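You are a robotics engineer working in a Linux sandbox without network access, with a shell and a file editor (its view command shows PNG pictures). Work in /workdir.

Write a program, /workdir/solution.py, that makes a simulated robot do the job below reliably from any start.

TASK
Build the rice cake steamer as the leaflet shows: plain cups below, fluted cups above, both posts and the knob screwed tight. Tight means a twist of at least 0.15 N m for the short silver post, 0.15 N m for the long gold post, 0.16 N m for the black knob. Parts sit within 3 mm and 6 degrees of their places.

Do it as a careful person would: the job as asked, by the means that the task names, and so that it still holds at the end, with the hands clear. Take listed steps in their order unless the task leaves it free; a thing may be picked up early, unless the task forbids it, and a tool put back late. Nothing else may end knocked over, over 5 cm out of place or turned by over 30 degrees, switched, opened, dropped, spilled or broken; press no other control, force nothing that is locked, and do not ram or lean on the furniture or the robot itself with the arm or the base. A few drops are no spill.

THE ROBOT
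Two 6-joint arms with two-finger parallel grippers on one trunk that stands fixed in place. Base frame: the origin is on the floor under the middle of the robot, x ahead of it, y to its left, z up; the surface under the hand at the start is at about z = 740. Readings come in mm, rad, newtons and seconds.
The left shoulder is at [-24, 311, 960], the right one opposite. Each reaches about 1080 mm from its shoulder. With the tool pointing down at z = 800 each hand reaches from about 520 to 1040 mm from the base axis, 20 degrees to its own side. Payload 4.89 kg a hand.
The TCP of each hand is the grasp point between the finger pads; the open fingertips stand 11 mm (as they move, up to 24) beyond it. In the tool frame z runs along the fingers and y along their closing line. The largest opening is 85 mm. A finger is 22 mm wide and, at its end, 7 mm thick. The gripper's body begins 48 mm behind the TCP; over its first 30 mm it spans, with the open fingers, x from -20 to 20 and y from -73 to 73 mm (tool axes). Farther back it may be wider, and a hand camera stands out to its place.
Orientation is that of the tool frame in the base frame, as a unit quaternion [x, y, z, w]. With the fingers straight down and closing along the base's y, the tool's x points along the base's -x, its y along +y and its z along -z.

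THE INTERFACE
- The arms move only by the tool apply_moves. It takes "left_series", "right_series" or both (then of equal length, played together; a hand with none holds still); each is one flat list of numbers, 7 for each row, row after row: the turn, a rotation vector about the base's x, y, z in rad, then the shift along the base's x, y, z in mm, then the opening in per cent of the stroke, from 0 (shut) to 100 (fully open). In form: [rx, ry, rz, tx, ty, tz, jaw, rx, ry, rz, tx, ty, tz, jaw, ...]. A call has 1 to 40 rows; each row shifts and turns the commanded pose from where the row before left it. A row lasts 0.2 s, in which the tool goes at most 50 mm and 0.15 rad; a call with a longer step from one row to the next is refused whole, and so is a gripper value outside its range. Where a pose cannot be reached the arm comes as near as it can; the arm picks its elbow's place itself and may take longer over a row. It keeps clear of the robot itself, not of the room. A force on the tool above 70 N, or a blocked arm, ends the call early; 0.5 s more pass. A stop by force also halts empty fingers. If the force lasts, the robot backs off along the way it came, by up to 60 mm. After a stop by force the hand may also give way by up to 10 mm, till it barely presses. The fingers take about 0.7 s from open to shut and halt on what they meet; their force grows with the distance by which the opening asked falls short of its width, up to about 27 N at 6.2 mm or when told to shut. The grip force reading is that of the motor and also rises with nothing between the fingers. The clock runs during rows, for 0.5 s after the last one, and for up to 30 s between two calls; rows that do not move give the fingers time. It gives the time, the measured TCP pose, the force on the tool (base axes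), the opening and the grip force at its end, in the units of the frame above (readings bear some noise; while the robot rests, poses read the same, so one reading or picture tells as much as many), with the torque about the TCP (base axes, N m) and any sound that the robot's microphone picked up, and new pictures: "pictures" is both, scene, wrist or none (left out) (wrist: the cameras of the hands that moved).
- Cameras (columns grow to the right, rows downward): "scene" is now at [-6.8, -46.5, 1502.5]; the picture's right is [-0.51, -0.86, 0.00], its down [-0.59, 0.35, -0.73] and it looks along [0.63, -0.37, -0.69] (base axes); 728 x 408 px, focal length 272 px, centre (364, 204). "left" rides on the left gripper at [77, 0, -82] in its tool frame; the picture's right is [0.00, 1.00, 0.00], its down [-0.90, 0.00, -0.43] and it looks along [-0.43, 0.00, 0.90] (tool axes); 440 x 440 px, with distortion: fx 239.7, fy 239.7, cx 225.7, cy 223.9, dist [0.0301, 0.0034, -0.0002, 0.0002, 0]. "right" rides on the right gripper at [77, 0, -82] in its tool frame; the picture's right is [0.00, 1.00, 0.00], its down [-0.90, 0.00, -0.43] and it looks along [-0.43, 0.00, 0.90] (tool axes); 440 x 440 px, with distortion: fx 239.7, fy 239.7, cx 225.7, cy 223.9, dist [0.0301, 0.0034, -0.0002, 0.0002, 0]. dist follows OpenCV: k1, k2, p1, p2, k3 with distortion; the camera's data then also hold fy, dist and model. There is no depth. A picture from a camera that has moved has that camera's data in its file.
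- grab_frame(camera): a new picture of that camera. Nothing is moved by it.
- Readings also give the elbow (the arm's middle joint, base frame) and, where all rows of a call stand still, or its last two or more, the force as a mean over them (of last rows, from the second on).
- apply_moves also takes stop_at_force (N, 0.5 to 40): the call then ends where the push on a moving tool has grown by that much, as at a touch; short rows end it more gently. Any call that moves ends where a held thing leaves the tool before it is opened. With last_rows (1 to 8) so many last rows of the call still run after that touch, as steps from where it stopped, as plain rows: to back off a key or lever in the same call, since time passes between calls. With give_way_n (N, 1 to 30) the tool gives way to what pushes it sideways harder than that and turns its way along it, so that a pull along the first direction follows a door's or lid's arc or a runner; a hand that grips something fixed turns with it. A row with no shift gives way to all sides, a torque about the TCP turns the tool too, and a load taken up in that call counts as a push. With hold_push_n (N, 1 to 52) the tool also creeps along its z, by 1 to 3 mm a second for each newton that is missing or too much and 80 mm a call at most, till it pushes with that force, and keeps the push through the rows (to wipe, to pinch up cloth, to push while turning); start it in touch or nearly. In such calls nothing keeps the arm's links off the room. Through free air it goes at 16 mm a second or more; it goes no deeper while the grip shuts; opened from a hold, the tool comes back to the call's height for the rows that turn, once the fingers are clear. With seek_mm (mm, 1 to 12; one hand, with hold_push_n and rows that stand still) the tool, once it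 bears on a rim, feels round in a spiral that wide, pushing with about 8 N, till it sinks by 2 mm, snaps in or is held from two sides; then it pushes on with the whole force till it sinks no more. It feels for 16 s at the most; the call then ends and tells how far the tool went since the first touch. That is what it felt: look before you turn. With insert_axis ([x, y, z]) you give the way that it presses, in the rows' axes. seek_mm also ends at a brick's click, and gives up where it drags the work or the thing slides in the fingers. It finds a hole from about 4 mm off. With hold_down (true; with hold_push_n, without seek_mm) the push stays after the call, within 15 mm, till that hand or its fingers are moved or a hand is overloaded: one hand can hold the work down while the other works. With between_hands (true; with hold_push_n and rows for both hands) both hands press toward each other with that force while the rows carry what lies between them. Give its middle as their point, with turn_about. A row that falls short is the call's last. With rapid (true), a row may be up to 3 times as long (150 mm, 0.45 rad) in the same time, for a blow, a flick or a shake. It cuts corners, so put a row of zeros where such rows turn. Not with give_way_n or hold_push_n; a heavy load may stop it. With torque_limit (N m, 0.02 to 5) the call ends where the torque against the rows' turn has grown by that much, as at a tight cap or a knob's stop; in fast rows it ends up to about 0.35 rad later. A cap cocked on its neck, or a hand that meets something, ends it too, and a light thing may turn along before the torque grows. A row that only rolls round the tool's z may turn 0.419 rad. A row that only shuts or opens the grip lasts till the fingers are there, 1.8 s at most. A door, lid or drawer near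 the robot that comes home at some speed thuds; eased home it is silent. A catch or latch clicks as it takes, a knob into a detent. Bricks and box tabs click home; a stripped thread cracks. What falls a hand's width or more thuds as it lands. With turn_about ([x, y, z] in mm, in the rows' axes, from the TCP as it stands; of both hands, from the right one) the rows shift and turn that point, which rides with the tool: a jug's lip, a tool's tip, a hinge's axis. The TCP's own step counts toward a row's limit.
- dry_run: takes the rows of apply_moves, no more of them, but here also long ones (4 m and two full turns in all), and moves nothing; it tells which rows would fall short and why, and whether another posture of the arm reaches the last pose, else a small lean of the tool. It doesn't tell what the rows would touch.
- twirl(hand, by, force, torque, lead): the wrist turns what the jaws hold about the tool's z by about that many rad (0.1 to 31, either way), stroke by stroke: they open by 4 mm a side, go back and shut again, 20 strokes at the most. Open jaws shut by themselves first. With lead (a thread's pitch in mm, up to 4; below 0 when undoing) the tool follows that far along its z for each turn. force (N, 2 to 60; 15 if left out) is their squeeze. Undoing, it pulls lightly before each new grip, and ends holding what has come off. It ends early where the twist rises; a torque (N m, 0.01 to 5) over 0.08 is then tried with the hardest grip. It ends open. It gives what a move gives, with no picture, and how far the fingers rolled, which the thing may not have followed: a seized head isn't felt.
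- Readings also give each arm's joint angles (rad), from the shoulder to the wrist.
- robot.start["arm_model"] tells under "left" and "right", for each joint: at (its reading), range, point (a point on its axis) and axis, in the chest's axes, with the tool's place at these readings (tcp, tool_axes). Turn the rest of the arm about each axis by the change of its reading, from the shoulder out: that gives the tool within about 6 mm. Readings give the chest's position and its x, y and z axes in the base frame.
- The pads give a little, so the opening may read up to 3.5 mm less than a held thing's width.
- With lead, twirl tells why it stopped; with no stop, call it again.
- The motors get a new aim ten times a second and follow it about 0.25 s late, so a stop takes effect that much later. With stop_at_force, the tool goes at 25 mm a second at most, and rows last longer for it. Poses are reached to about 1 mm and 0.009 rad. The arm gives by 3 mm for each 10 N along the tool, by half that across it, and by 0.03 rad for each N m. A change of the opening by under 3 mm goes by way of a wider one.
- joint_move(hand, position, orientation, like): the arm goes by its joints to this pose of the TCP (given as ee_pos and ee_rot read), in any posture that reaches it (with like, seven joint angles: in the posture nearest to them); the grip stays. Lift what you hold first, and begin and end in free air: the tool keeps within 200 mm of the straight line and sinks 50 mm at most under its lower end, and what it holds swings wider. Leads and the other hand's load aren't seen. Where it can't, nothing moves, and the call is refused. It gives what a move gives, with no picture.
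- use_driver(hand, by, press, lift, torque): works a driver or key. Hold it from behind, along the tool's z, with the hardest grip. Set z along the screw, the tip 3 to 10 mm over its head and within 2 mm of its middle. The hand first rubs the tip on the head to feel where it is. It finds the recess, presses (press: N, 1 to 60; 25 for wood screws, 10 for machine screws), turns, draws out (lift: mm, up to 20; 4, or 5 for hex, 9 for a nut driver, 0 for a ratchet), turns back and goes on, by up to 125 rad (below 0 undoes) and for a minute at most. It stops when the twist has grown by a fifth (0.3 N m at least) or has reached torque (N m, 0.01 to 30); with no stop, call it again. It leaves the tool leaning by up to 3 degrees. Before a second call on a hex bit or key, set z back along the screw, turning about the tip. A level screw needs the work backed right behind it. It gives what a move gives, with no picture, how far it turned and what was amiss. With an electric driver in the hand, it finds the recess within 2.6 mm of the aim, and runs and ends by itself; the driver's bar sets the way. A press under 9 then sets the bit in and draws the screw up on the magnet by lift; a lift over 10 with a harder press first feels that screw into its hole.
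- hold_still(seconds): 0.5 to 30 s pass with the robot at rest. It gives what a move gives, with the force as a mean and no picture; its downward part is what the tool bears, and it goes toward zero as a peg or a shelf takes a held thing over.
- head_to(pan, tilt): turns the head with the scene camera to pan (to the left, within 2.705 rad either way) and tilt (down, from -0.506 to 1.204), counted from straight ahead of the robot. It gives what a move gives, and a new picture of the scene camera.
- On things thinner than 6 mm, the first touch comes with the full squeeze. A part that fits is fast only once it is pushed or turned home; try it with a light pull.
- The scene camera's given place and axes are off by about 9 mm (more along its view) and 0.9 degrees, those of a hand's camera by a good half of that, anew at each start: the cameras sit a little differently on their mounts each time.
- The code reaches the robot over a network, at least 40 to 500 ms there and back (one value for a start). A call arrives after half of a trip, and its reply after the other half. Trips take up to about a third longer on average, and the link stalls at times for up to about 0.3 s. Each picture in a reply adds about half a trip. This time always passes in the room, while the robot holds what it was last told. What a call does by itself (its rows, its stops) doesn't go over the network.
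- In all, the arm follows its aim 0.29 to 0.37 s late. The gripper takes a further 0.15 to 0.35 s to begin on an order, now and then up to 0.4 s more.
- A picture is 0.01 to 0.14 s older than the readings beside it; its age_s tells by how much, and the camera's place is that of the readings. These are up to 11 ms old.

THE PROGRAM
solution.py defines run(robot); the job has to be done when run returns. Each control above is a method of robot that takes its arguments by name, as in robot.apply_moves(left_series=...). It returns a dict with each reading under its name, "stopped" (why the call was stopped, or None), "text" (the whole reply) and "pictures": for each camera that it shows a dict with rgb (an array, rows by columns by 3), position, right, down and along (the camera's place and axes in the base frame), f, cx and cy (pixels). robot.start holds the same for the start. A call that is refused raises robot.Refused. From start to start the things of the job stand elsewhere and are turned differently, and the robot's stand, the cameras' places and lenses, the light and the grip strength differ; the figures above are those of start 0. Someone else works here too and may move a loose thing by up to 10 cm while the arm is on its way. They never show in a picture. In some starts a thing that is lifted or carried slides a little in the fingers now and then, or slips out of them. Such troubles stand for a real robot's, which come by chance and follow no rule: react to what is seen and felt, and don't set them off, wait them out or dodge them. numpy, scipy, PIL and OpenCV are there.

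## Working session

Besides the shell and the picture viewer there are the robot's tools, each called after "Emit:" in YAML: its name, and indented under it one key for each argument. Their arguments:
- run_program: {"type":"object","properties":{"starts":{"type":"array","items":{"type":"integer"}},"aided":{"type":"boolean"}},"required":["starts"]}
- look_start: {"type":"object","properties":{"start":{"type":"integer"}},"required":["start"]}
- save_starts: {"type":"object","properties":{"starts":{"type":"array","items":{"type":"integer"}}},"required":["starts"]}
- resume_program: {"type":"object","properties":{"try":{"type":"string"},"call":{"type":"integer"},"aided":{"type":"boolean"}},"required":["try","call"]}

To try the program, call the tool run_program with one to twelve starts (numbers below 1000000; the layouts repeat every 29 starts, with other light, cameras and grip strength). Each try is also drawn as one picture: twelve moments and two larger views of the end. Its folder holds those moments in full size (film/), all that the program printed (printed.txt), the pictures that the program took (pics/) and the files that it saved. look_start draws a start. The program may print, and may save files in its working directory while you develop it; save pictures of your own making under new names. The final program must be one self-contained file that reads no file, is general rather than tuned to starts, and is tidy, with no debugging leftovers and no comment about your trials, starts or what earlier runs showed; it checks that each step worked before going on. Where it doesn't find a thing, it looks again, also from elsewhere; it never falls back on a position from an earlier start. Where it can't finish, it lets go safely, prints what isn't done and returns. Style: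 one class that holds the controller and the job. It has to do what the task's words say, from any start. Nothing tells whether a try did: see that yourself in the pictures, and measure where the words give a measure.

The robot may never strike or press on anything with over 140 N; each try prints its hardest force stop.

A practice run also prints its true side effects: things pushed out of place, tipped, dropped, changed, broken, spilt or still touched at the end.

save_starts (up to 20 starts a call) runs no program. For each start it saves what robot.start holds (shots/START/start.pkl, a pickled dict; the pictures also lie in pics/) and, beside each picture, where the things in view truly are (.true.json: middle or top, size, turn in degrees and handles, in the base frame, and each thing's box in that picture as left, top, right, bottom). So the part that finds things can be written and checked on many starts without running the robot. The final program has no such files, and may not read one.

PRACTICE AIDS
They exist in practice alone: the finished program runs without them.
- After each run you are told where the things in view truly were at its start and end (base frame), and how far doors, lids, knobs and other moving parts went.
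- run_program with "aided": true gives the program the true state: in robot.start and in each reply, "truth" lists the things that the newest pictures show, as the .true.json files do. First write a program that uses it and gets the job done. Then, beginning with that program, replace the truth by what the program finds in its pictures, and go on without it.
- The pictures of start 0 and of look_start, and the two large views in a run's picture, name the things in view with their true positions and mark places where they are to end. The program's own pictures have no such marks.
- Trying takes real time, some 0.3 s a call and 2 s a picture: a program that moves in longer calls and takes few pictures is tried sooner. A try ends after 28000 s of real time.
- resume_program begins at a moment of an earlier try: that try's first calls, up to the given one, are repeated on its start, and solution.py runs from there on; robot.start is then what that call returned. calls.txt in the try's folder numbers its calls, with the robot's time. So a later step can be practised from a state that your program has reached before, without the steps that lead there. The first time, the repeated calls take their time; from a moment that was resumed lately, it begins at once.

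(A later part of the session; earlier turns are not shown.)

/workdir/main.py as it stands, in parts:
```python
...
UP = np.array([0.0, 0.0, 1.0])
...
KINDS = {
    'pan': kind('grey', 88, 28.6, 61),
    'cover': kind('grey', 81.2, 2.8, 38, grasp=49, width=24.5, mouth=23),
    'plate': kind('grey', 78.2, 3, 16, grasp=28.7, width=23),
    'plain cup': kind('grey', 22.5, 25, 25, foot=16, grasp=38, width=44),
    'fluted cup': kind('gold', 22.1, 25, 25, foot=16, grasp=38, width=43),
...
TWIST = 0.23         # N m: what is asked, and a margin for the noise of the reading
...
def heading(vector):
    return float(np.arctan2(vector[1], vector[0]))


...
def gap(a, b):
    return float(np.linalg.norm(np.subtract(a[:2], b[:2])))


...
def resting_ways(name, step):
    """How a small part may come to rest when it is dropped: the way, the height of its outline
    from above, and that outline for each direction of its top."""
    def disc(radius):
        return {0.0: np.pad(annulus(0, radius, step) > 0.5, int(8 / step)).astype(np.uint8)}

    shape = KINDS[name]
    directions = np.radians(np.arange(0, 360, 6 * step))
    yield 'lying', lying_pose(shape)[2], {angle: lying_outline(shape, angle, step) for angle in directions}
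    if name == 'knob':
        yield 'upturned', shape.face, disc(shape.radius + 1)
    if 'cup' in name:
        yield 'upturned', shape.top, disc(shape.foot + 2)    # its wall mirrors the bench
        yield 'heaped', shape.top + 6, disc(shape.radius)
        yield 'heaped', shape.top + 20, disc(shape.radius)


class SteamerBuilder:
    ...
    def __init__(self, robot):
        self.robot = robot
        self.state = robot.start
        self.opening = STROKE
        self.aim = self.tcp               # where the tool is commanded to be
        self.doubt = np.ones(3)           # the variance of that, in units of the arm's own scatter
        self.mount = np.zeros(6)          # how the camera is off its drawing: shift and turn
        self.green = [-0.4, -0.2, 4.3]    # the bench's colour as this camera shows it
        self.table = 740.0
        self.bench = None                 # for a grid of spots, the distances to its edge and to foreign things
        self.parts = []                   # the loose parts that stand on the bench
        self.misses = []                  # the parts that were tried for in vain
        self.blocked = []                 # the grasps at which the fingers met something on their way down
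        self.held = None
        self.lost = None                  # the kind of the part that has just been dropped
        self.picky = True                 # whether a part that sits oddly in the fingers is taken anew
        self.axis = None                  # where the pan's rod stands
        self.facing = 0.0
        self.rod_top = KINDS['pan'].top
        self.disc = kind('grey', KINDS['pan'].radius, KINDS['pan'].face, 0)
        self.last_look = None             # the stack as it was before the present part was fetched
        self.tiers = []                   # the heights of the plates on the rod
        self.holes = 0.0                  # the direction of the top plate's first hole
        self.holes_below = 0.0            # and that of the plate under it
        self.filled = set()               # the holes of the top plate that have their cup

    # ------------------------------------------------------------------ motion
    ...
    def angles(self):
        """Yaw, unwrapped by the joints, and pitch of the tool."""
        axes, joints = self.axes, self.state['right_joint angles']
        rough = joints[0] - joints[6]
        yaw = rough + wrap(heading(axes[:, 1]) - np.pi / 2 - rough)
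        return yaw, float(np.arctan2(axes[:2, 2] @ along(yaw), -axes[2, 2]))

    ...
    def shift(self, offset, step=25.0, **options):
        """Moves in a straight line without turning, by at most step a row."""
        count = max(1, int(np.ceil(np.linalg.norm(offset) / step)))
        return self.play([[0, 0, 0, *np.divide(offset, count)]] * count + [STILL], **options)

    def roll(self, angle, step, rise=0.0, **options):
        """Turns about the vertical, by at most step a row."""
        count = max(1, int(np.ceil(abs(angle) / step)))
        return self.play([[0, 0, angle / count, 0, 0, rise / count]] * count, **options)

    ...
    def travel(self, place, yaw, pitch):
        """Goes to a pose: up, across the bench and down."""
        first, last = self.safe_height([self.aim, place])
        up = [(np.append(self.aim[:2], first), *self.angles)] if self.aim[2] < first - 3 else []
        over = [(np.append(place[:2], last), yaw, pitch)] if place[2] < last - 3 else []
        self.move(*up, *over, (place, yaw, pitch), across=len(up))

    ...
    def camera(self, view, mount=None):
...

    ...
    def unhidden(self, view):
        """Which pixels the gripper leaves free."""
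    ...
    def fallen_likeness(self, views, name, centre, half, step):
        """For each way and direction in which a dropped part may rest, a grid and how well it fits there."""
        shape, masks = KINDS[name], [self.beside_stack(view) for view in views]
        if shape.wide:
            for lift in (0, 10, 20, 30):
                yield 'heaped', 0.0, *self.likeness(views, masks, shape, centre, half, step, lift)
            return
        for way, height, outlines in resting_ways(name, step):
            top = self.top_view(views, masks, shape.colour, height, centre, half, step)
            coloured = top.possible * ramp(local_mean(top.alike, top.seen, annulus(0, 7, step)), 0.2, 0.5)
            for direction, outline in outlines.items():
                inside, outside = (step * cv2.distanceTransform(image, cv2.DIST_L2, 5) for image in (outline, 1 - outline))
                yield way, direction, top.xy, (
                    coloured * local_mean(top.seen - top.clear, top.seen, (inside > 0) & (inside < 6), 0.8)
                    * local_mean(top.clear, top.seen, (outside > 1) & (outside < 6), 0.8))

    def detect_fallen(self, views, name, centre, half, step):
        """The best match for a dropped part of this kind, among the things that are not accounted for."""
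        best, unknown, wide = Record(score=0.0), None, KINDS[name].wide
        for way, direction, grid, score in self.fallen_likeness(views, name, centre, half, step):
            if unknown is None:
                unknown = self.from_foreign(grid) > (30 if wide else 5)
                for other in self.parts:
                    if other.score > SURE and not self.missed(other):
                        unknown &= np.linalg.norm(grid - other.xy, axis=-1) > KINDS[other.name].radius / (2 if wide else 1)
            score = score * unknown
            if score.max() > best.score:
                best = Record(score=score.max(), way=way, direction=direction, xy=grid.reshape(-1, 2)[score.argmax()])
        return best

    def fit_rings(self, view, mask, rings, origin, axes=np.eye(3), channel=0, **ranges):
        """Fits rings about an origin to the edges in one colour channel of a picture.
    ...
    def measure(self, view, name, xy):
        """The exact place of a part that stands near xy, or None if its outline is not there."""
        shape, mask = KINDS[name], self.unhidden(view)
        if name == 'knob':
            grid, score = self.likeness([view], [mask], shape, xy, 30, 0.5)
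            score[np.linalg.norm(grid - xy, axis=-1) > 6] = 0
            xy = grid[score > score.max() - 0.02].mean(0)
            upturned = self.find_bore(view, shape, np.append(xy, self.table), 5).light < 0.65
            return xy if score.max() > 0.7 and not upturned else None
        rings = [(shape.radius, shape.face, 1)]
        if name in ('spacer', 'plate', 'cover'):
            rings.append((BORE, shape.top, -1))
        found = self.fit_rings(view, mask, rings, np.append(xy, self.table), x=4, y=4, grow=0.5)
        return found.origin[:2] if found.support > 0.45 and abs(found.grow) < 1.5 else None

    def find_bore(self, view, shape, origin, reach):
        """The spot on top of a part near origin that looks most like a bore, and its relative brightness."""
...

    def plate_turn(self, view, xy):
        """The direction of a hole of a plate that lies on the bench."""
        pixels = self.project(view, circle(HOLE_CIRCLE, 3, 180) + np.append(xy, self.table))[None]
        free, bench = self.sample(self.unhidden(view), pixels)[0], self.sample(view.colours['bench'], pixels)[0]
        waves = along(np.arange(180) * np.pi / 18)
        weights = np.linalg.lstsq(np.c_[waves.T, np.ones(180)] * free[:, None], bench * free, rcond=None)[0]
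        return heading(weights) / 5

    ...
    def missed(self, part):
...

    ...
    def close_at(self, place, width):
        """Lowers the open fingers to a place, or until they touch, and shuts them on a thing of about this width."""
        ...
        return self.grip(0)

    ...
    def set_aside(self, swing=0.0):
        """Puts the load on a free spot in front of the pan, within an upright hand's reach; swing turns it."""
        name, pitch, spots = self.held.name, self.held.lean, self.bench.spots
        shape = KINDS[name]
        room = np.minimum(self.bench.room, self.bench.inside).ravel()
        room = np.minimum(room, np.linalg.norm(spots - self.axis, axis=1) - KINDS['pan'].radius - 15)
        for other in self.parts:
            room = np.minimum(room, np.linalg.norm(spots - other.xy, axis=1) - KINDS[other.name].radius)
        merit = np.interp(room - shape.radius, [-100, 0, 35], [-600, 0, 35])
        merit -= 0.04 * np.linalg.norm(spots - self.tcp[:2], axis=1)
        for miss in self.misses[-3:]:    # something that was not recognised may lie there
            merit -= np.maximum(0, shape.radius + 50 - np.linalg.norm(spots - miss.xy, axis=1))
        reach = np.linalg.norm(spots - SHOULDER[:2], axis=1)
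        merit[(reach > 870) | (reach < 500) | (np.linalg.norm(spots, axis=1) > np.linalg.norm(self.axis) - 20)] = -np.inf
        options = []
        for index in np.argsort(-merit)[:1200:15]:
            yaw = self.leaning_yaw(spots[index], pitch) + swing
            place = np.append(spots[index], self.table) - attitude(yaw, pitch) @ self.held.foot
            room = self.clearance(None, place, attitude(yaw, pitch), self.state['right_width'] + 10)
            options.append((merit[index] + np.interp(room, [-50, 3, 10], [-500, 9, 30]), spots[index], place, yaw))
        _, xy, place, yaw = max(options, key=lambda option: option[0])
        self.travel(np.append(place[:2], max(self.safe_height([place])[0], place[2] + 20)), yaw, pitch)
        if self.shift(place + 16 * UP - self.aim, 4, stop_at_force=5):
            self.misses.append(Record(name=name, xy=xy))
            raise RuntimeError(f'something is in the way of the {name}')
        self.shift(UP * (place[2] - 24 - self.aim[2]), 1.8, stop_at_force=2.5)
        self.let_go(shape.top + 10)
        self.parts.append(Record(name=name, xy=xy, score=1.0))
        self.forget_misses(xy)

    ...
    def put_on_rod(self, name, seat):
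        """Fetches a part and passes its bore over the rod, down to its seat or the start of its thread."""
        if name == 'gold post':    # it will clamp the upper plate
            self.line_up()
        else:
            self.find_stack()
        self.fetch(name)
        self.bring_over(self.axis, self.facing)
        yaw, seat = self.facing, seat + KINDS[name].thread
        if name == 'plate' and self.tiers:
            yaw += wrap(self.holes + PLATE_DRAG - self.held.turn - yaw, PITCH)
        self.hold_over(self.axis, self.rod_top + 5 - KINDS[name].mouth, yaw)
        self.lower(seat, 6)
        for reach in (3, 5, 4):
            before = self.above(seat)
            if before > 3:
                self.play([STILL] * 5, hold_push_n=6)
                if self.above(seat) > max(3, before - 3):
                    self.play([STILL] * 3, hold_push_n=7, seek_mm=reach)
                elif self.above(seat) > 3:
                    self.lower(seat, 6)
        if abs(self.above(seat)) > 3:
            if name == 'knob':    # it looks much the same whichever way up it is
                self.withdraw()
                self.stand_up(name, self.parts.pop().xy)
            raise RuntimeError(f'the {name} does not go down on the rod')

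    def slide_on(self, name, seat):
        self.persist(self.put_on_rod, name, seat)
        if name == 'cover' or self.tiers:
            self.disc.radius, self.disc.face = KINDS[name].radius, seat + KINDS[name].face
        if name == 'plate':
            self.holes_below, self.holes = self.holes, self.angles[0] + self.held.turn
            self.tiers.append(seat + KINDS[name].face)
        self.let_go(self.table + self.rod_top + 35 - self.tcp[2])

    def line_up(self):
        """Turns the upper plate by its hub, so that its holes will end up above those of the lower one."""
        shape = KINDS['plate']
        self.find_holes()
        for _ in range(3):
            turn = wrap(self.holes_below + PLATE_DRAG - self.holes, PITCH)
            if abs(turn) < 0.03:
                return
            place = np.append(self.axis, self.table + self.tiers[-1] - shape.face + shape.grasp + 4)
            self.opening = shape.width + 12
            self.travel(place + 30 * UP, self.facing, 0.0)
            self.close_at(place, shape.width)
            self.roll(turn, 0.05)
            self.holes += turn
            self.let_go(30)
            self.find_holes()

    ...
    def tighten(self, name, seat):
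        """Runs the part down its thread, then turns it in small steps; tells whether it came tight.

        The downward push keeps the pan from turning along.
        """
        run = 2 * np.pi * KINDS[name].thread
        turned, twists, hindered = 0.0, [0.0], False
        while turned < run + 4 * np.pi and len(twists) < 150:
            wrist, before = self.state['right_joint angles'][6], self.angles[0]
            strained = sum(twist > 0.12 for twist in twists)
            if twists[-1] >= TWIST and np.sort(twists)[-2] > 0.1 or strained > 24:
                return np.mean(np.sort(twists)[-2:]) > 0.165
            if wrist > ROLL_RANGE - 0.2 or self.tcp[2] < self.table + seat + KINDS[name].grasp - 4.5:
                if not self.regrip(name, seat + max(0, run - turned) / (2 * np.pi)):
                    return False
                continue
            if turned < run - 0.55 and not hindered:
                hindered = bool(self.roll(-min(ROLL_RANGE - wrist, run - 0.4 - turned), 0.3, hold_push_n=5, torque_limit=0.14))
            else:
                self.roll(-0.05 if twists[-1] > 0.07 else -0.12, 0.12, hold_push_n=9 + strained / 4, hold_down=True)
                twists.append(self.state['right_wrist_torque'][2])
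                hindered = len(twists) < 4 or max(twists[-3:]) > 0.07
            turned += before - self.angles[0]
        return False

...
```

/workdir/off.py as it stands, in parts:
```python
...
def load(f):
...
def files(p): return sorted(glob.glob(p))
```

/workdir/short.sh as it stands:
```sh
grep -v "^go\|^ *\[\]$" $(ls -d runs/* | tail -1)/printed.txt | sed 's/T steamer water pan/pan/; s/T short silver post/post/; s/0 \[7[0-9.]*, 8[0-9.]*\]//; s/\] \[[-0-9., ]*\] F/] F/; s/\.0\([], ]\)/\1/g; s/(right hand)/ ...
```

```bash
cd /workdir && cat off.py; python - <<'E'
from off import *
for f in files('runs/031_start51/v0[456]*.pkl'):
    k=int(f.split('/v')[-1][:4])
    if k<475: continue
    d=pickle.load(open(f,'rb'))
    print(f.split('/')[-1],[(t['centre'],t['tilt'],t['yaw'],t.get('size')) for t in d['truth'] if 'knob' in t['name']], d['state']['right_ee_pos'])
E
grep -h "seek_mm" runs/0[23]*/log.txt | grep -o "stopped in row.*" | cut -c1-150 | sed 's/[0-9.]\+/N/g' | sort | uniq -c
```

```text
import pickle,glob,copy,sys,numpy as np,cv2
import main as m
from main import *
np.set_printoptions(precision=2,suppress=True,linewidth=190)
TN = {'steamer water pan':'pan','red spacer':'spacer','five-hole plate':'plate','short silver post':'silver post','long gold post':'gold post','black knob':'knob','plain silver cup':'plain cup','fluted gold cup':'fluted cup','cone drip cover':'cover'}
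def load(f):
    d=pickle.load(open(f,'rb'))
    r=Record(start=d['state'],grab_frame=lambda camera:{'pictures':{'right':d['shot']}})
    b=SteamerBuilder(r); vars(b).update(d['me'])
    if b.bench: b.bench.inside=b.bench.inside.astype(np.float32)
    if hasattr(b.disc,'radius'): b.disc.wide=True
    v=b.picture(); v.shot=d['shot']; v.truth=d['truth']; return b,v
def files(p): return sorted(glob.glob(p))
v0475_find_stack.pkl [([662.0, -404.0, 752.0], 0, 50.0, [32.0, 30.0, 24.0])] [802.3, -508.4, 1033.9]
v0477_pick.pkl [([662.0, -404.0, 752.0], 0, 50.0, [32.0, 30.0, 24.0])] [635.6, -413.4, 859.2]
v0480_pick.pkl [] [658.0, -405.9, 772.3]
v0491_pick.pkl [] [610.6, -455.0, 857.2]
v0494_pick.pkl [([607.0, -454.0, 752.0], 0, 46.0, [32.0, 30.0, 24.0])] [607.8, -456.5, 769.2]
v0498_bring_over.pkl [([764.0, -483.0, 930.0], 1, 4.0, [32.0, 30.0, 24.0])] [764.6, -483.4, 953.5]
v0508_withdraw.pkl [([759.0, -483.0, 916.0], 0, 3.0, [32.0, 30.0, 24.0])] [759.6, -483.5, 939.0]
v0516_look_at.pkl [([620.0, -533.0, 752.0], 0, 24.0, [32.0, 30.0, 24.0])] [683.2, -542.3, 871.3]
v0531_look_at.pkl [([592.0, -597.0, 755.0], 90, -96.0, [32.0, 30.0, 24.0])] [657.1, -620.6, 869.1]
v0543_withdraw.pkl [] [514.0, -613.7, 820.7]
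v0546_find_stack.pkl [([529.0, -611.0, 755.0], 43, 2.0, [32.0, 30.0, 24.0])] [802.2, -504.4, 1032.6]
v0548_pick.pkl [([529.0, -611.0, 755.0], 43, 2.0, [32.0, 30.0, 24.0])] [527.1, -616.2, 857.9]
v0551_pick.pkl [([529.0, -611.0, 755.0], 43, 2.0, [32.0, 30.0, 24.0])] [528.5, -611.5, 768.9]
v0555_bring_over.pkl [([759.0, -485.0, 942.0], 49, -2.0, [32.0, 30.0, 24.0])] [759.4, -484.2, 955.0]
v0563_withdraw.pkl [([766.0, -491.0, 928.0], 90, 144.0, [32.0, 30.0, 24.0])] [759.2, -484.2, 946.7]
v0571_find_stack.pkl [([600.0, -456.0, 755.0], 90, 4.0, [32.0, 30.0, 24.0])] [797.1, -507.1, 1031.9]
v0573_pick.pkl [] [609.2, -455.7, 858.4]
v0576_pick.pkl [([600.0, -456.0, 755.0], 90, 4.0, [32.0, 30.0, 24.0])] [599.6, -455.7, 769.8]
v0581_find_stack.pkl [([601.0, -455.0, 755.0], 90, 3.0, [32.0, 30.0, 24.0])] [801.7, -499.6, 1032.3]
v0583_look_at.pkl [([601.0, -455.0, 755.0], 90, 3.0, [32.0, 30.0, 24.0])] [651.9, -459.0, 1010.3]
v0585_pick.pkl [] [602.1, -455.2, 857.7]
v0588_pick.pkl [([601.0, -455.0, 755.0], 90, 3.0, [32.0, 30.0, 24.0])] [600.4, -455.5, 770.0]
v0592_bring_over.pkl [([763.0, -476.0, 942.0], 91, 7.0, [32.0, 30.0, 24.0])] [763.3, -476.0, 956.2]
v0597_withdraw.pkl [([762.0, -475.0, 916.0], 94, -12.0, [32.0, 30.0, 24.0])] [763.6, -476.3, 928.5]
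v0605_look_at.pkl [] [799.6, -302.4, 868.4]
v0616_withdraw.pkl [([693.0, -254.0, 752.0], 0, -90.0, [32.0, 30.0, 24.0])] [684.1, -258.8, 798.2]
v0619_find_stack.pkl [([693.0, -254.0, 752.0], 0, -90.0, [32.0, 30.0, 24.0])] [801.4, -500.5, 1032.0]
v0621_pick.pkl [([693.0, -254.0, 752.0], 0, -90.0, [32.0, 30.0, 24.0])] [695.6, -252.2, 859.4]
v0624_pick.pkl [([693.0, -254.0, 752.0], 0, -90.0, [32.0, 30.0, 24.0])] [692.2, -253.3, 768.6]
v0628_bring_over.pkl [([754.0, -481.0, 936.0], 1, -90.0, [32.0, 30.0, 24.0])] [752.8, -480.8, 952.8]
v0676_withdraw.pkl [([752.0, -481.0, 910.0], 0, -116.0, [32.0, 30.0, 24.0])] [751.5, -480.5, 953.1]
v0680_find_stack.pkl [([752.0, -481.0, 910.0], 0, -116.0, [32.0, 30.0, 24.0])] [789.3, -506.0, 1032.5]
     71 stopped in row N (right hand): it sank and bears again, or is held from two sides; the commanded pose is now the measured one']
```

```bash
cd /workdir && python - <<'E'
from off import *
import re
for log in sorted(glob.glob('runs/*/log.txt')):
    for l in open(log):
        if 'FALLEN knob' in l and ('upturned' in l):
            n=int(l.split()[0]); fs=glob.glob(log.replace('log.txt',f'v{n:04d}_*.pkl'))
            if not fs: continue
            try:
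                b,v=load(fs[0])
            except Exception as e:
                print(log,n,'load',e); continue
            xy=np.array(re.findall(r'\[(.*?)\]',l)[0].split(),float)
            print(log[5:-8],l.strip()[:120],'bore',round(float(b.find_bore(v,KINDS['knob'],np.append(xy,b.table),5).light),2), 'dist',round(float(np.linalg.norm(b.camera(v)[0]-np.append(xy,740)))))
E
```

```text
031_start51 516 FALLEN knob upturned 0.87 0.00 [ 619.3 -532.7] true [620.0, -533.0, 752.0] 0 bore 0.89 dist 214
```

```bash
cd /workdir && grep -l "knob" runs/02[2-7]*/printed.txt | head -20; cat > /tmp/upk.py <<'E'
from off import *
for log in sorted(glob.glob('runs/02[0-7]*/printed.txt')):
    if 'knob' not in open(log).read(): continue
    for f in files(log.replace('printed.txt','v*.pkl'))[-70:]:
        d=pickle.load(open(f,'rb'))
        for t in d['truth']:
            if 'knob' in t['name'] and t['tilt']>150:
                try: b,v=load(f)
                except Exception as e: print(f,e); continue
                xy=np.array(t['centre'][:2])
                print(f,t['centre'],t['tilt'],'bore',round(float(b.find_bore(v,KINDS['knob'],np.append(xy,b.table),5).light),2), 'dist',round(float(np.linalg.norm(b.camera(v)[0]-np.append(xy,740)))), 'side',round(gap(b.camera(v)[0],xy)))
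E
cp /tmp/upk.py ./upk.py; python upk.py
```

```text
runs/022_start12/printed.txt
runs/022_start8/printed.txt
runs/023_start21/printed.txt
runs/024_start11/printed.txt
runs/024_start2/printed.txt
runs/024_start21/printed.txt
runs/024_start26/printed.txt
runs/024_start28/printed.txt
runs/025_start11/printed.txt
runs/025_start13/printed.txt
runs/025_start26/printed.txt
runs/025_start28/printed.txt
runs/025_start4/printed.txt
runs/026_start11/printed.txt
runs/026_start13/printed.txt
runs/026_start2/printed.txt
runs/026_start4/printed.txt
runs/027_start2/printed.txt
runs/027_start9/printed.txt
runs/026_start11/v0637_withdraw.pkl [644.0, -403.0, 752.0] 180 bore 0.44 dist 179 side 28
runs/026_start11/v0640_find_stack.pkl [644.0, -403.0, 752.0] 180 bore 0.48 dist 403 side 130
runs/026_start11/v0644_look_at.pkl [644.0, -403.0, 752.0] 180 bore 0.62 dist 367 side 6
runs/026_start11/v0649_pick.pkl [644.0, -403.0, 752.0] 180 bore 0.47 dist 142 side 80
runs/026_start11/v0653_bring_over.pkl [678.0, -560.0, 941.0] 179 bore 0.99 dist 312 side 81
```

```bash
cd /workdir && cp main.py main_v6.py && python - <<'E'
s=open('main.py').read()
def rep(a,b):
    global s
    assert s.count(a)==1,(s.count(a),a)
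    s=s.replace(a,b)
rep("""        self.holes_below = 0.0            # and that of the plate under it
""","""        self.holes_below = 0.0            # and that of the plate under it
        self.hub = 0.0                    # the yaw at which the fingers lie flat on the top plate's hub
""")
rep("""            self.holes_below, self.holes = self.holes, self.angles[0] + self.held.turn
""","""            self.hub = self.angles[0]
            self.holes_below, self.holes = self.holes, self.hub + self.held.turn
""")
rep("""            self.travel(place + 30 * UP, self.facing, 0.0)
            self.close_at(place, shape.width)
            self.roll(turn, 0.05)
            self.holes += turn
""","""            self.travel(place + 30 * UP, self.hub, 0.0)
            self.close_at(place, shape.width)
            self.roll(turn, 0.05)
            self.hub, self.holes = self.hub + turn, self.holes + turn
""")
rep("""            upturned = self.find_bore(view, shape, np.append(xy, self.table), 5).light < 0.65
            return xy if score.max() > 0.7 and not upturned else None
""","""            return xy if score.max() > 0.7 and not self.knob_shows_bore(view, xy) else None
""")
rep("""    def plate_turn(self, view, xy):
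""","""    def knob_shows_bore(self, view, xy):
        \"\"\"Only its bore tells an upturned knob from one that stands.\"\"\"
        return self.find_bore(view, KINDS['knob'], np.append(xy, self.table), 5).light < 0.65

    def plate_turn(self, view, xy):
""")
rep("""best = Record(score=score.max(), way=way, direction=direction, xy=grid.reshape(-1, 2)[score.argmax()])""",
"""xy = grid.reshape(-1, 2)[score.argmax()]
                best = Record(name=name, xy=xy, score=score.max(), way=way, direction=direction)""")
rep("""            if shape.wide:
                rim = self.fit_rings(view, self.unhidden(view), [(shape.radius, shape.face, 1)],
                                     np.append(xy, self.table + 15), x=6, y=6, z=18)
                if rim.support > 0.8 and rim.origin[2] < self.table + 4:
                    self.parts.append(Record(name=name, xy=xy, score=1.0))
                    return
                found.xy = self.find_bore(view, shape, rim.origin, 20).xy
                found.direction = heading(found.xy - xy)    # downhill, so that the fingers close across the slope
""","""            standing = False
            if shape.wide:
                rim = self.fit_rings(view, self.unhidden(view), [(shape.radius, shape.face, 1)],
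                                     np.append(xy, self.table + 15), x=6, y=6, z=18)
                standing = rim.support > 0.8 and rim.origin[2] < self.table + 4
                found.xy = self.find_bore(view, shape, rim.origin, 20).xy
                found.direction = heading(found.xy - xy)    # downhill, so that the fingers close across the slope
            elif name == 'knob' and found.way == 'upturned':
                standing = self.picky and not self.missed(found) and not self.knob_shows_bore(view, xy)
            if standing:
                self.parts.append(Record(name=name, xy=xy, score=1.0))
                return
""")
rep("""        merit[(reach > 870) | (reach < 500) | (np.linalg.norm(spots, axis=1) > np.linalg.norm(self.axis) - 20)] = -np.inf
""","""        merit[(reach > 870) | (reach < 500 + 60 * abs(pitch))] = -np.inf
        merit[np.linalg.norm(spots, axis=1) > np.linalg.norm(self.axis) - 20] = -np.inf
""")
rep("""        if self.shift(place + 16 * UP - self.aim, 4, stop_at_force=5):
            self.misses.append(Record(name=name, xy=xy))
            raise RuntimeError(f'something is in the way of the {name}')
        self.shift(UP * (place[2] - 24 - self.aim[2]), 1.8, stop_at_force=2.5)
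""","""        early = self.shift(place + 16 * UP - self.aim, 4, stop_at_force=5)
        if early or not self.shift(UP * (place[2] - 24 - self.aim[2]), 1.8, stop_at_force=2.5):
            self.misses.append(Record(name=name, xy=xy))
            raise RuntimeError(f'the {name} does not come down on the bench')
""")
rep("""            if name == 'knob':    # it looks much the same whichever way up it is
""","""            if name == 'knob':    # it may have been picked up on its side or upturned
""")
rep("""        run = 2 * np.pi * KINDS[name].thread
""","""        run = 2 * np.pi * KINDS[name].thread
        firm = TWIST if name == 'silver post' else 0.1    # it is not to give when those above it are tightened
""")
rep("""np.sort(twists)[-2] > 0.1 or strained""","""np.sort(twists)[-2] >= firm or strained""")
open('main.py','w').write(s)
E
cat main.py dev.py > solution.py && python -c "import solution" && grep -h "set_aside rows" runs/02[4-9]*/log.txt runs/03*/log.txt | grep "2.5}" | grep -vc "stopped in row"; grep -h "set_aside rows" runs/02[4-9]*/log.txt runs/03*/log.txt | grep "2.5}" | grep -v "stopped in row" | cut -c1-330;  grep -h "set_aside rows" runs/02[4-9]*/log.txt runs/03*/log.txt | grep -c "2.5}"
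```

```text
1
  #540 t=1437.5 shift<set_aside rows=24 {'stop_at_force': 2.5} p=[514.5, -614.6, 786.5] F=[-0.4, 0.4, -1.2] Tz=-0.06 w=32.2 g=23.9 q7=2.536 
188
```

Emit:
run_program:
  starts: [46,51,21,35,48,3]
  aided: true

```text
start 46: the program ran to its end; ended at 1078 s after 490 calls; force stops 0; side effects: none; picture: runs/032_start46/film.png
truly, at the start (base frame, mm): steamer water pan middle [788.0, -464.0, 770.0], turned -139.0 degrees; red spacer middle [702.0, -216.0, 752.0], turned -51.0 degrees; five-hole plate middle [933.0, -346.0, 748.0], turned -135.0 degrees; plain silver cup middle [526.0, -427.0, 753.0], turned 139.0 degrees; plain silver cup middle [637.0, -314.0, 753.0], turned 97.0 degrees; plain silver cup middle [427.0, -514.0, 753.0], turned 152.0 degrees; plain silver cup middle [410.0, -617.0, 753.0], turned -104.0 degrees; plain silver cup middle [326.0, -588.0, 753.0], turned -144.0 degrees; five-hole plate middle [876.0, -117.0, 748.0], turned 89.0 degrees; fluted gold cup middle [617.0, -409.0, 753.0], turned 132.0 degrees; fluted gold cup middle [568.0, -361.0, 753.0], turned 164.0 degrees; fluted gold cup middle [500.0, -557.0, 753.0], turned 139.0 degrees; fluted gold cup middle [344.0, -681.0, 753.0], turned -53.0 degrees; fluted gold cup middle [493.0, -701.0, 753.0], turned 118.0 degrees; cone drip cover middle [628.0, -625.0, 759.0], turned 127.0 degrees; short silver post middle [686.0, -261.0, 771.0], turned 52.0 degrees
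truly, at the end (base frame, mm): steamer water pan middle [788.0, -465.0, 770.0], turned -145.0 degrees; red spacer middle [788.0, -466.0, 760.0], turned 0.0 degrees; five-hole plate middle [788.0, -465.0, 830.0], turned -139.0 degrees; plain silver cup middle [785.0, -414.0, 774.0], turned 120.0 degrees; plain silver cup middle [760.0, -509.0, 775.0], turned 14.0 degrees; plain silver cup middle [738.0, -452.0, 773.0], turned -105.0 degrees; five-hole plate middle [788.0, -465.0, 780.0], turned 75.0 degrees; fluted gold cup middle [737.0, -453.0, 825.0], turned 149.0 degrees; fluted gold cup middle [761.0, -509.0, 825.0], turned 22.0 degrees; fluted gold cup middle [784.0, -413.0, 823.0], turned 64.0 degrees; cone drip cover middle [788.0, -464.0, 879.0], turned 120.0 degrees; long gold post middle [788.0, -465.0, 874.0], turned -76.0 degrees; black knob middle [788.0, -465.0, 910.0], turned -22.0 degrees; leaflet middle [928.0, -623.0, 873.0], turned -135.0 degrees
truly, parts that move: mailer left inner wall turns from 90 (shut) to 0 (open) degrees: -0 at the start, -0 to -0 on the way, -0 at the end; mailer left wall top turns from 90 (shut) to 0 (open) degrees: -0 at the start, -0 to -0 on the way, -0 at the end
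Setback: the plain cup has shifted in the fingers.
The steamer is built.

start 51: the program ran to its end; ended at 1125 s after 474 calls; force stops 0; side effects: none; picture: runs/032_start51/film.png
truly, at the start (base frame, mm): steamer water pan middle [765.0, -487.0, 770.0], turned -133.0 degrees; red spacer middle [722.0, -225.0, 752.0], turned 155.0 degrees; five-hole plate middle [933.0, -346.0, 748.0], turned -135.0 degrees; plain silver cup middle [624.0, -345.0, 753.0], turned -137.0 degrees; plain silver cup middle [496.0, -442.0, 753.0], turned -102.0 degrees; plain silver cup middle [313.0, -624.0, 753.0], turned 164.0 degrees; plain silver cup middle [427.0, -504.0, 753.0], turned 84.0 degrees; plain silver cup middle [380.0, -710.0, 753.0], turned 125.0 degrees; five-hole plate middle [865.0, -142.0, 748.0], turned -51.0 degrees; fluted gold cup middle [555.0, -368.0, 753.0], turned -45.0 degrees; fluted gold cup middle [583.0, -465.0, 753.0], turned 148.0 degrees; fluted gold cup middle [509.0, -542.0, 753.0], turned 164.0 degrees; fluted gold cup middle [362.0, -561.0, 753.0], turned -2.0 degrees; fluted gold cup middle [453.0, -590.0, 753.0], turned -32.0 degrees; cone drip cover middle [620.0, -626.0, 759.0], turned 130.0 degrees; short silver post middle [745.0, -329.0, 771.0], turned -1.0 degrees
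truly, at the end (base frame, mm): steamer water pan middle [769.0, -490.0, 770.0], turned -137.0 degrees; red spacer middle [769.0, -490.0, 760.0], turned 151.0 degrees; five-hole plate middle [769.0, -490.0, 830.0], turned -133.0 degrees; plain silver cup middle [717.0, -484.0, 775.0], turned -112.0 degrees; plain silver cup middle [758.0, -439.0, 774.0], turned 74.0 degrees; five-hole plate middle [768.0, -490.0, 780.0], turned -61.0 degrees; fluted gold cup middle [747.0, -537.0, 825.0], turned -128.0 degrees; fluted gold cup middle [718.0, -483.0, 823.0], turned 173.0 degrees; fluted gold cup middle [759.0, -439.0, 825.0], turned 116.0 degrees; cone drip cover middle [769.0, -490.0, 879.0], turned 119.0 degrees; short silver post middle [769.0, -490.0, 819.0], turned -44.0 degrees; long gold post middle [769.0, -490.0, 874.0], turned -178.0 degrees; black knob middle [769.0, -490.0, 910.0], turned 25.0 degrees; leaflet middle [928.0, -623.0, 873.0], turned -135.0 degrees
The steamer is built.

start 21: the program ran to its end; ended at 1169 s after 522 calls; force stops 0; side effects: none; picture: runs/032_start21/film.png
truly, at the start (base frame, mm): steamer water pan middle [776.0, -461.0, 770.0], turned -132.0 degrees; red spacer middle [528.0, -431.0, 752.0], turned -53.0 degrees; five-hole plate middle [946.0, -330.0, 748.0], turned -136.0 degrees; plain silver cup middle [606.0, -343.0, 753.0], turned 25.0 degrees; plain silver cup middle [636.0, -265.0, 753.0], turned 20.0 degrees; plain silver cup middle [472.0, -456.0, 753.0], turned 152.0 degrees; plain silver cup middle [466.0, -578.0, 753.0], turned 147.0 degrees; plain silver cup middle [338.0, -606.0, 753.0], turned 83.0 degrees; five-hole plate middle [873.0, -105.0, 748.0], turned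 -33.0 degrees; fluted gold cup middle [818.0, -287.0, 753.0], turned 122.0 degrees; fluted gold cup middle [587.0, -469.0, 753.0], turned -61.0 degrees; fluted gold cup middle [421.0, -738.0, 753.0], turned -170.0 degrees; fluted gold cup middle [542.0, -523.0, 753.0], turned -137.0 degrees; fluted gold cup middle [511.0, -772.0, 753.0], turned 142.0 degrees; cone drip cover middle [621.0, -637.0, 759.0], turned 135.0 degrees; short silver post middle [793.0, -224.0, 771.0], turned 42.0 degrees
truly, at the end (base frame, mm): steamer water pan middle [779.0, -459.0, 770.0], turned -133.0 degrees; five-hole plate middle [780.0, -459.0, 830.0], turned -175.0 degrees; plain silver cup middle [780.0, -512.0, 773.0], turned -29.0 degrees; plain silver cup middle [730.0, -477.0, 775.0], turned 71.0 degrees; plain silver cup middle [747.0, -418.0, 775.0], turned 53.0 degrees; five-hole plate middle [779.0, -460.0, 780.0], turned -34.0 degrees; fluted gold cup middle [732.0, -479.0, 825.0], turned -171.0 degrees; fluted gold cup middle [784.0, -511.0, 823.0], turned -55.0 degrees; fluted gold cup middle [807.0, -414.0, 825.0], turned -80.0 degrees; fluted gold cup middle [831.0, -471.0, 823.0], turned -163.0 degrees; fluted gold cup middle [746.0, -420.0, 825.0], turned 123.0 degrees; cone drip cover middle [748.0, -534.0, 819.0], turned 130.0 degrees; long gold post middle [779.0, -459.0, 874.0], turned -144.0 degrees; black knob middle [737.0, -263.0, 752.0], turned -67.0 degrees; leaflet middle [942.0, -611.0, 873.0], turned -135.0 degrees
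truly, parts that move: mailer left inner wall turns from 90 (shut) to 0 (open) degrees: -0 at the start, -0 to -0 on the way, -0 at the end
Setback: the plain cup slipped out of the fingers.
Setback: the cover slipped out of the fingers.
Given up: no cover could be picked up. Not done: cover, knob.

start 35: the program ran to its end; ended at 944 s after 458 calls; force stops 0; side effects: none; picture: runs/032_start35/film.png
truly, at the start (base frame, mm): steamer water pan middle [771.0, -478.0, 770.0], turned -134.0 degrees; red spacer middle [769.0, -304.0, 752.0], turned 152.0 degrees; five-hole plate middle [933.0, -346.0, 748.0], turned -135.0 degrees; plain silver cup middle [650.0, -284.0, 753.0], turned 148.0 degrees; plain silver cup middle [561.0, -387.0, 753.0], turned 141.0 degrees; plain silver cup middle [479.0, -450.0, 753.0], turned 170.0 degrees; plain silver cup middle [403.0, -527.0, 753.0], turned 165.0 degrees; plain silver cup middle [321.0, -608.0, 753.0], turned -92.0 degrees; five-hole plate middle [844.0, -149.0, 748.0], turned -58.0 degrees; fluted gold cup middle [628.0, -442.0, 753.0], turned 135.0 degrees; fluted gold cup middle [531.0, -726.0, 753.0], turned -143.0 degrees; fluted gold cup middle [546.0, -499.0, 753.0], turned -43.0 degrees; fluted gold cup middle [503.0, -554.0, 753.0], turned -163.0 degrees; fluted gold cup middle [437.0, -644.0, 753.0], turned -93.0 degrees; cone drip cover middle [626.0, -633.0, 759.0], turned 135.0 degrees; short silver post middle [716.0, -193.0, 771.0], turned 124.0 degrees
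truly, at the end (base frame, mm): steamer water pan middle [767.0, -478.0, 770.0], turned -141.0 degrees; red spacer middle [767.0, -477.0, 760.0], turned 151.0 degrees; five-hole plate middle [766.0, -477.0, 830.0], turned -135.0 degrees; plain silver cup middle [716.0, -468.0, 773.0], turned 170.0 degrees; plain silver cup middle [760.0, -426.0, 773.0], turned 98.0 degrees; five-hole plate middle [767.0, -477.0, 780.0], turned -64.0 degrees; fluted gold cup middle [715.0, -469.0, 825.0], turned -109.0 degrees; fluted gold cup middle [758.0, -426.0, 823.0], turned -141.0 degrees; cone drip cover middle [767.0, -477.0, 879.0], turned 124.0 degrees; short silver post middle [767.0, -478.0, 819.0], turned 99.0 degrees; long gold post middle [767.0, -478.0, 874.0], turned 86.0 degrees; black knob middle [767.0, -478.0, 910.0], turned 115.0 degrees; leaflet middle [928.0, -623.0, 873.0], turned -135.0 degrees
The steamer is built.

start 48: the program ran to its end; ended at 1083 s after 477 calls; force stops 0; side effects: none; picture: runs/032_start48/film.png
truly, at the start (base frame, mm): steamer water pan middle [767.0, -460.0, 770.0], turned 132.0 degrees; red spacer middle [789.0, -285.0, 752.0], turned 138.0 degrees; five-hole plate middle [925.0, -352.0, 748.0], turned -134.0 degrees; plain silver cup middle [589.0, -485.0, 753.0], turned -142.0 degrees; plain silver cup middle [451.0, -505.0, 753.0], turned -50.0 degrees; plain silver cup middle [535.0, -422.0, 753.0], turned -165.0 degrees; plain silver cup middle [428.0, -701.0, 753.0], turned 174.0 degrees; plain silver cup middle [310.0, -585.0, 753.0], turned -151.0 degrees; five-hole plate middle [832.0, -121.0, 748.0], turned 164.0 degrees; fluted gold cup middle [661.0, -230.0, 753.0], turned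 -134.0 degrees; fluted gold cup middle [738.0, -247.0, 753.0], turned 34.0 degrees; fluted gold cup middle [498.0, -554.0, 753.0], turned 53.0 degrees; fluted gold cup middle [537.0, -737.0, 753.0], turned 135.0 degrees; fluted gold cup middle [441.0, -598.0, 753.0], turned -164.0 degrees; cone drip cover middle [628.0, -629.0, 759.0], turned 134.0 degrees; short silver post middle [1011.0, -198.0, 771.0], turned -5.0 degrees
truly, at the end (base frame, mm): steamer water pan middle [771.0, -464.0, 770.0], turned 129.0 degrees; red spacer middle [771.0, -464.0, 760.0], turned 132.0 degrees; five-hole plate middle [771.0, -463.0, 780.0], turned -140.0 degrees; plain silver cup middle [720.0, -451.0, 775.0], turned -128.0 degrees; plain silver cup middle [744.0, -508.0, 775.0], turned 102.0 degrees; plain silver cup middle [767.0, -412.0, 773.0], turned 124.0 degrees; five-hole plate middle [771.0, -465.0, 830.0], turned 149.0 degrees; fluted gold cup middle [744.0, -510.0, 825.0], turned 136.0 degrees; fluted gold cup middle [720.0, -453.0, 823.0], turned -13.0 degrees; fluted gold cup middle [766.0, -413.0, 825.0], turned 102.0 degrees; cone drip cover middle [771.0, -464.0, 879.0], turned 117.0 degrees; short silver post middle [771.0, -464.0, 819.0], turned -26.0 degrees; long gold post middle [771.0, -464.0, 874.0], turned 40.0 degrees; black knob middle [771.0, -464.0, 910.0], turned -39.0 degrees; leaflet middle [928.0, -623.0, 873.0], turned -135.0 degrees
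The steamer is built.

start 3: the program ran to its end; ended at 1131 s after 483 calls; force stops 0; side effects: none; picture: runs/032_start3/film.png
truly, at the start (base frame, mm): steamer water pan middle [772.0, -481.0, 770.0], turned -144.0 degrees; red spacer middle [694.0, -376.0, 752.0], turned 13.0 degrees; five-hole plate middle [933.0, -346.0, 748.0], turned -135.0 degrees; plain silver cup middle [571.0, -365.0, 753.0], turned 121.0 degrees; plain silver cup middle [720.0, -326.0, 753.0], turned -130.0 degrees; plain silver cup middle [469.0, -467.0, 753.0], turned 24.0 degrees; plain silver cup middle [367.0, -490.0, 753.0], turned 110.0 degrees; plain silver cup middle [346.0, -600.0, 753.0], turned 75.0 degrees; five-hole plate middle [866.0, -129.0, 748.0], turned 59.0 degrees; fluted gold cup middle [676.0, -268.0, 753.0], turned 19.0 degrees; fluted gold cup middle [609.0, -437.0, 753.0], turned 153.0 degrees; fluted gold cup middle [434.0, -714.0, 753.0], turned 12.0 degrees; fluted gold cup middle [480.0, -576.0, 753.0], turned -140.0 degrees; fluted gold cup middle [530.0, -749.0, 753.0], turned -58.0 degrees; cone drip cover middle [626.0, -633.0, 759.0], turned 135.0 degrees; short silver post middle [750.0, -218.0, 771.0], turned -72.0 degrees
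truly, at the end (base frame, mm): steamer water pan middle [776.0, -480.0, 770.0], turned -157.0 degrees; red spacer middle [776.0, -480.0, 760.0], turned 51.0 degrees; five-hole plate middle [776.0, -481.0, 830.0], turned -172.0 degrees; plain silver cup middle [730.0, -504.0, 775.0], turned -137.0 degrees; plain silver cup middle [740.0, -444.0, 775.0], turned -141.0 degrees; five-hole plate middle [776.0, -481.0, 780.0], turned 45.0 degrees; fluted gold cup middle [730.0, -504.0, 825.0], turned 76.0 degrees; fluted gold cup middle [783.0, -532.0, 823.0], turned 98.0 degrees; fluted gold cup middle [740.0, -443.0, 823.0], turned -76.0 degrees; cone drip cover middle [777.0, -481.0, 879.0], turned 113.0 degrees; short silver post middle [776.0, -480.0, 819.0], turned -101.0 degrees; long gold post middle [776.0, -480.0, 874.0], turned -132.0 degrees; black knob middle [776.0, -480.0, 910.0], turned -92.0 degrees; leaflet middle [928.0, -623.0, 873.0], turned -135.0 degrees
The steamer is built.
```

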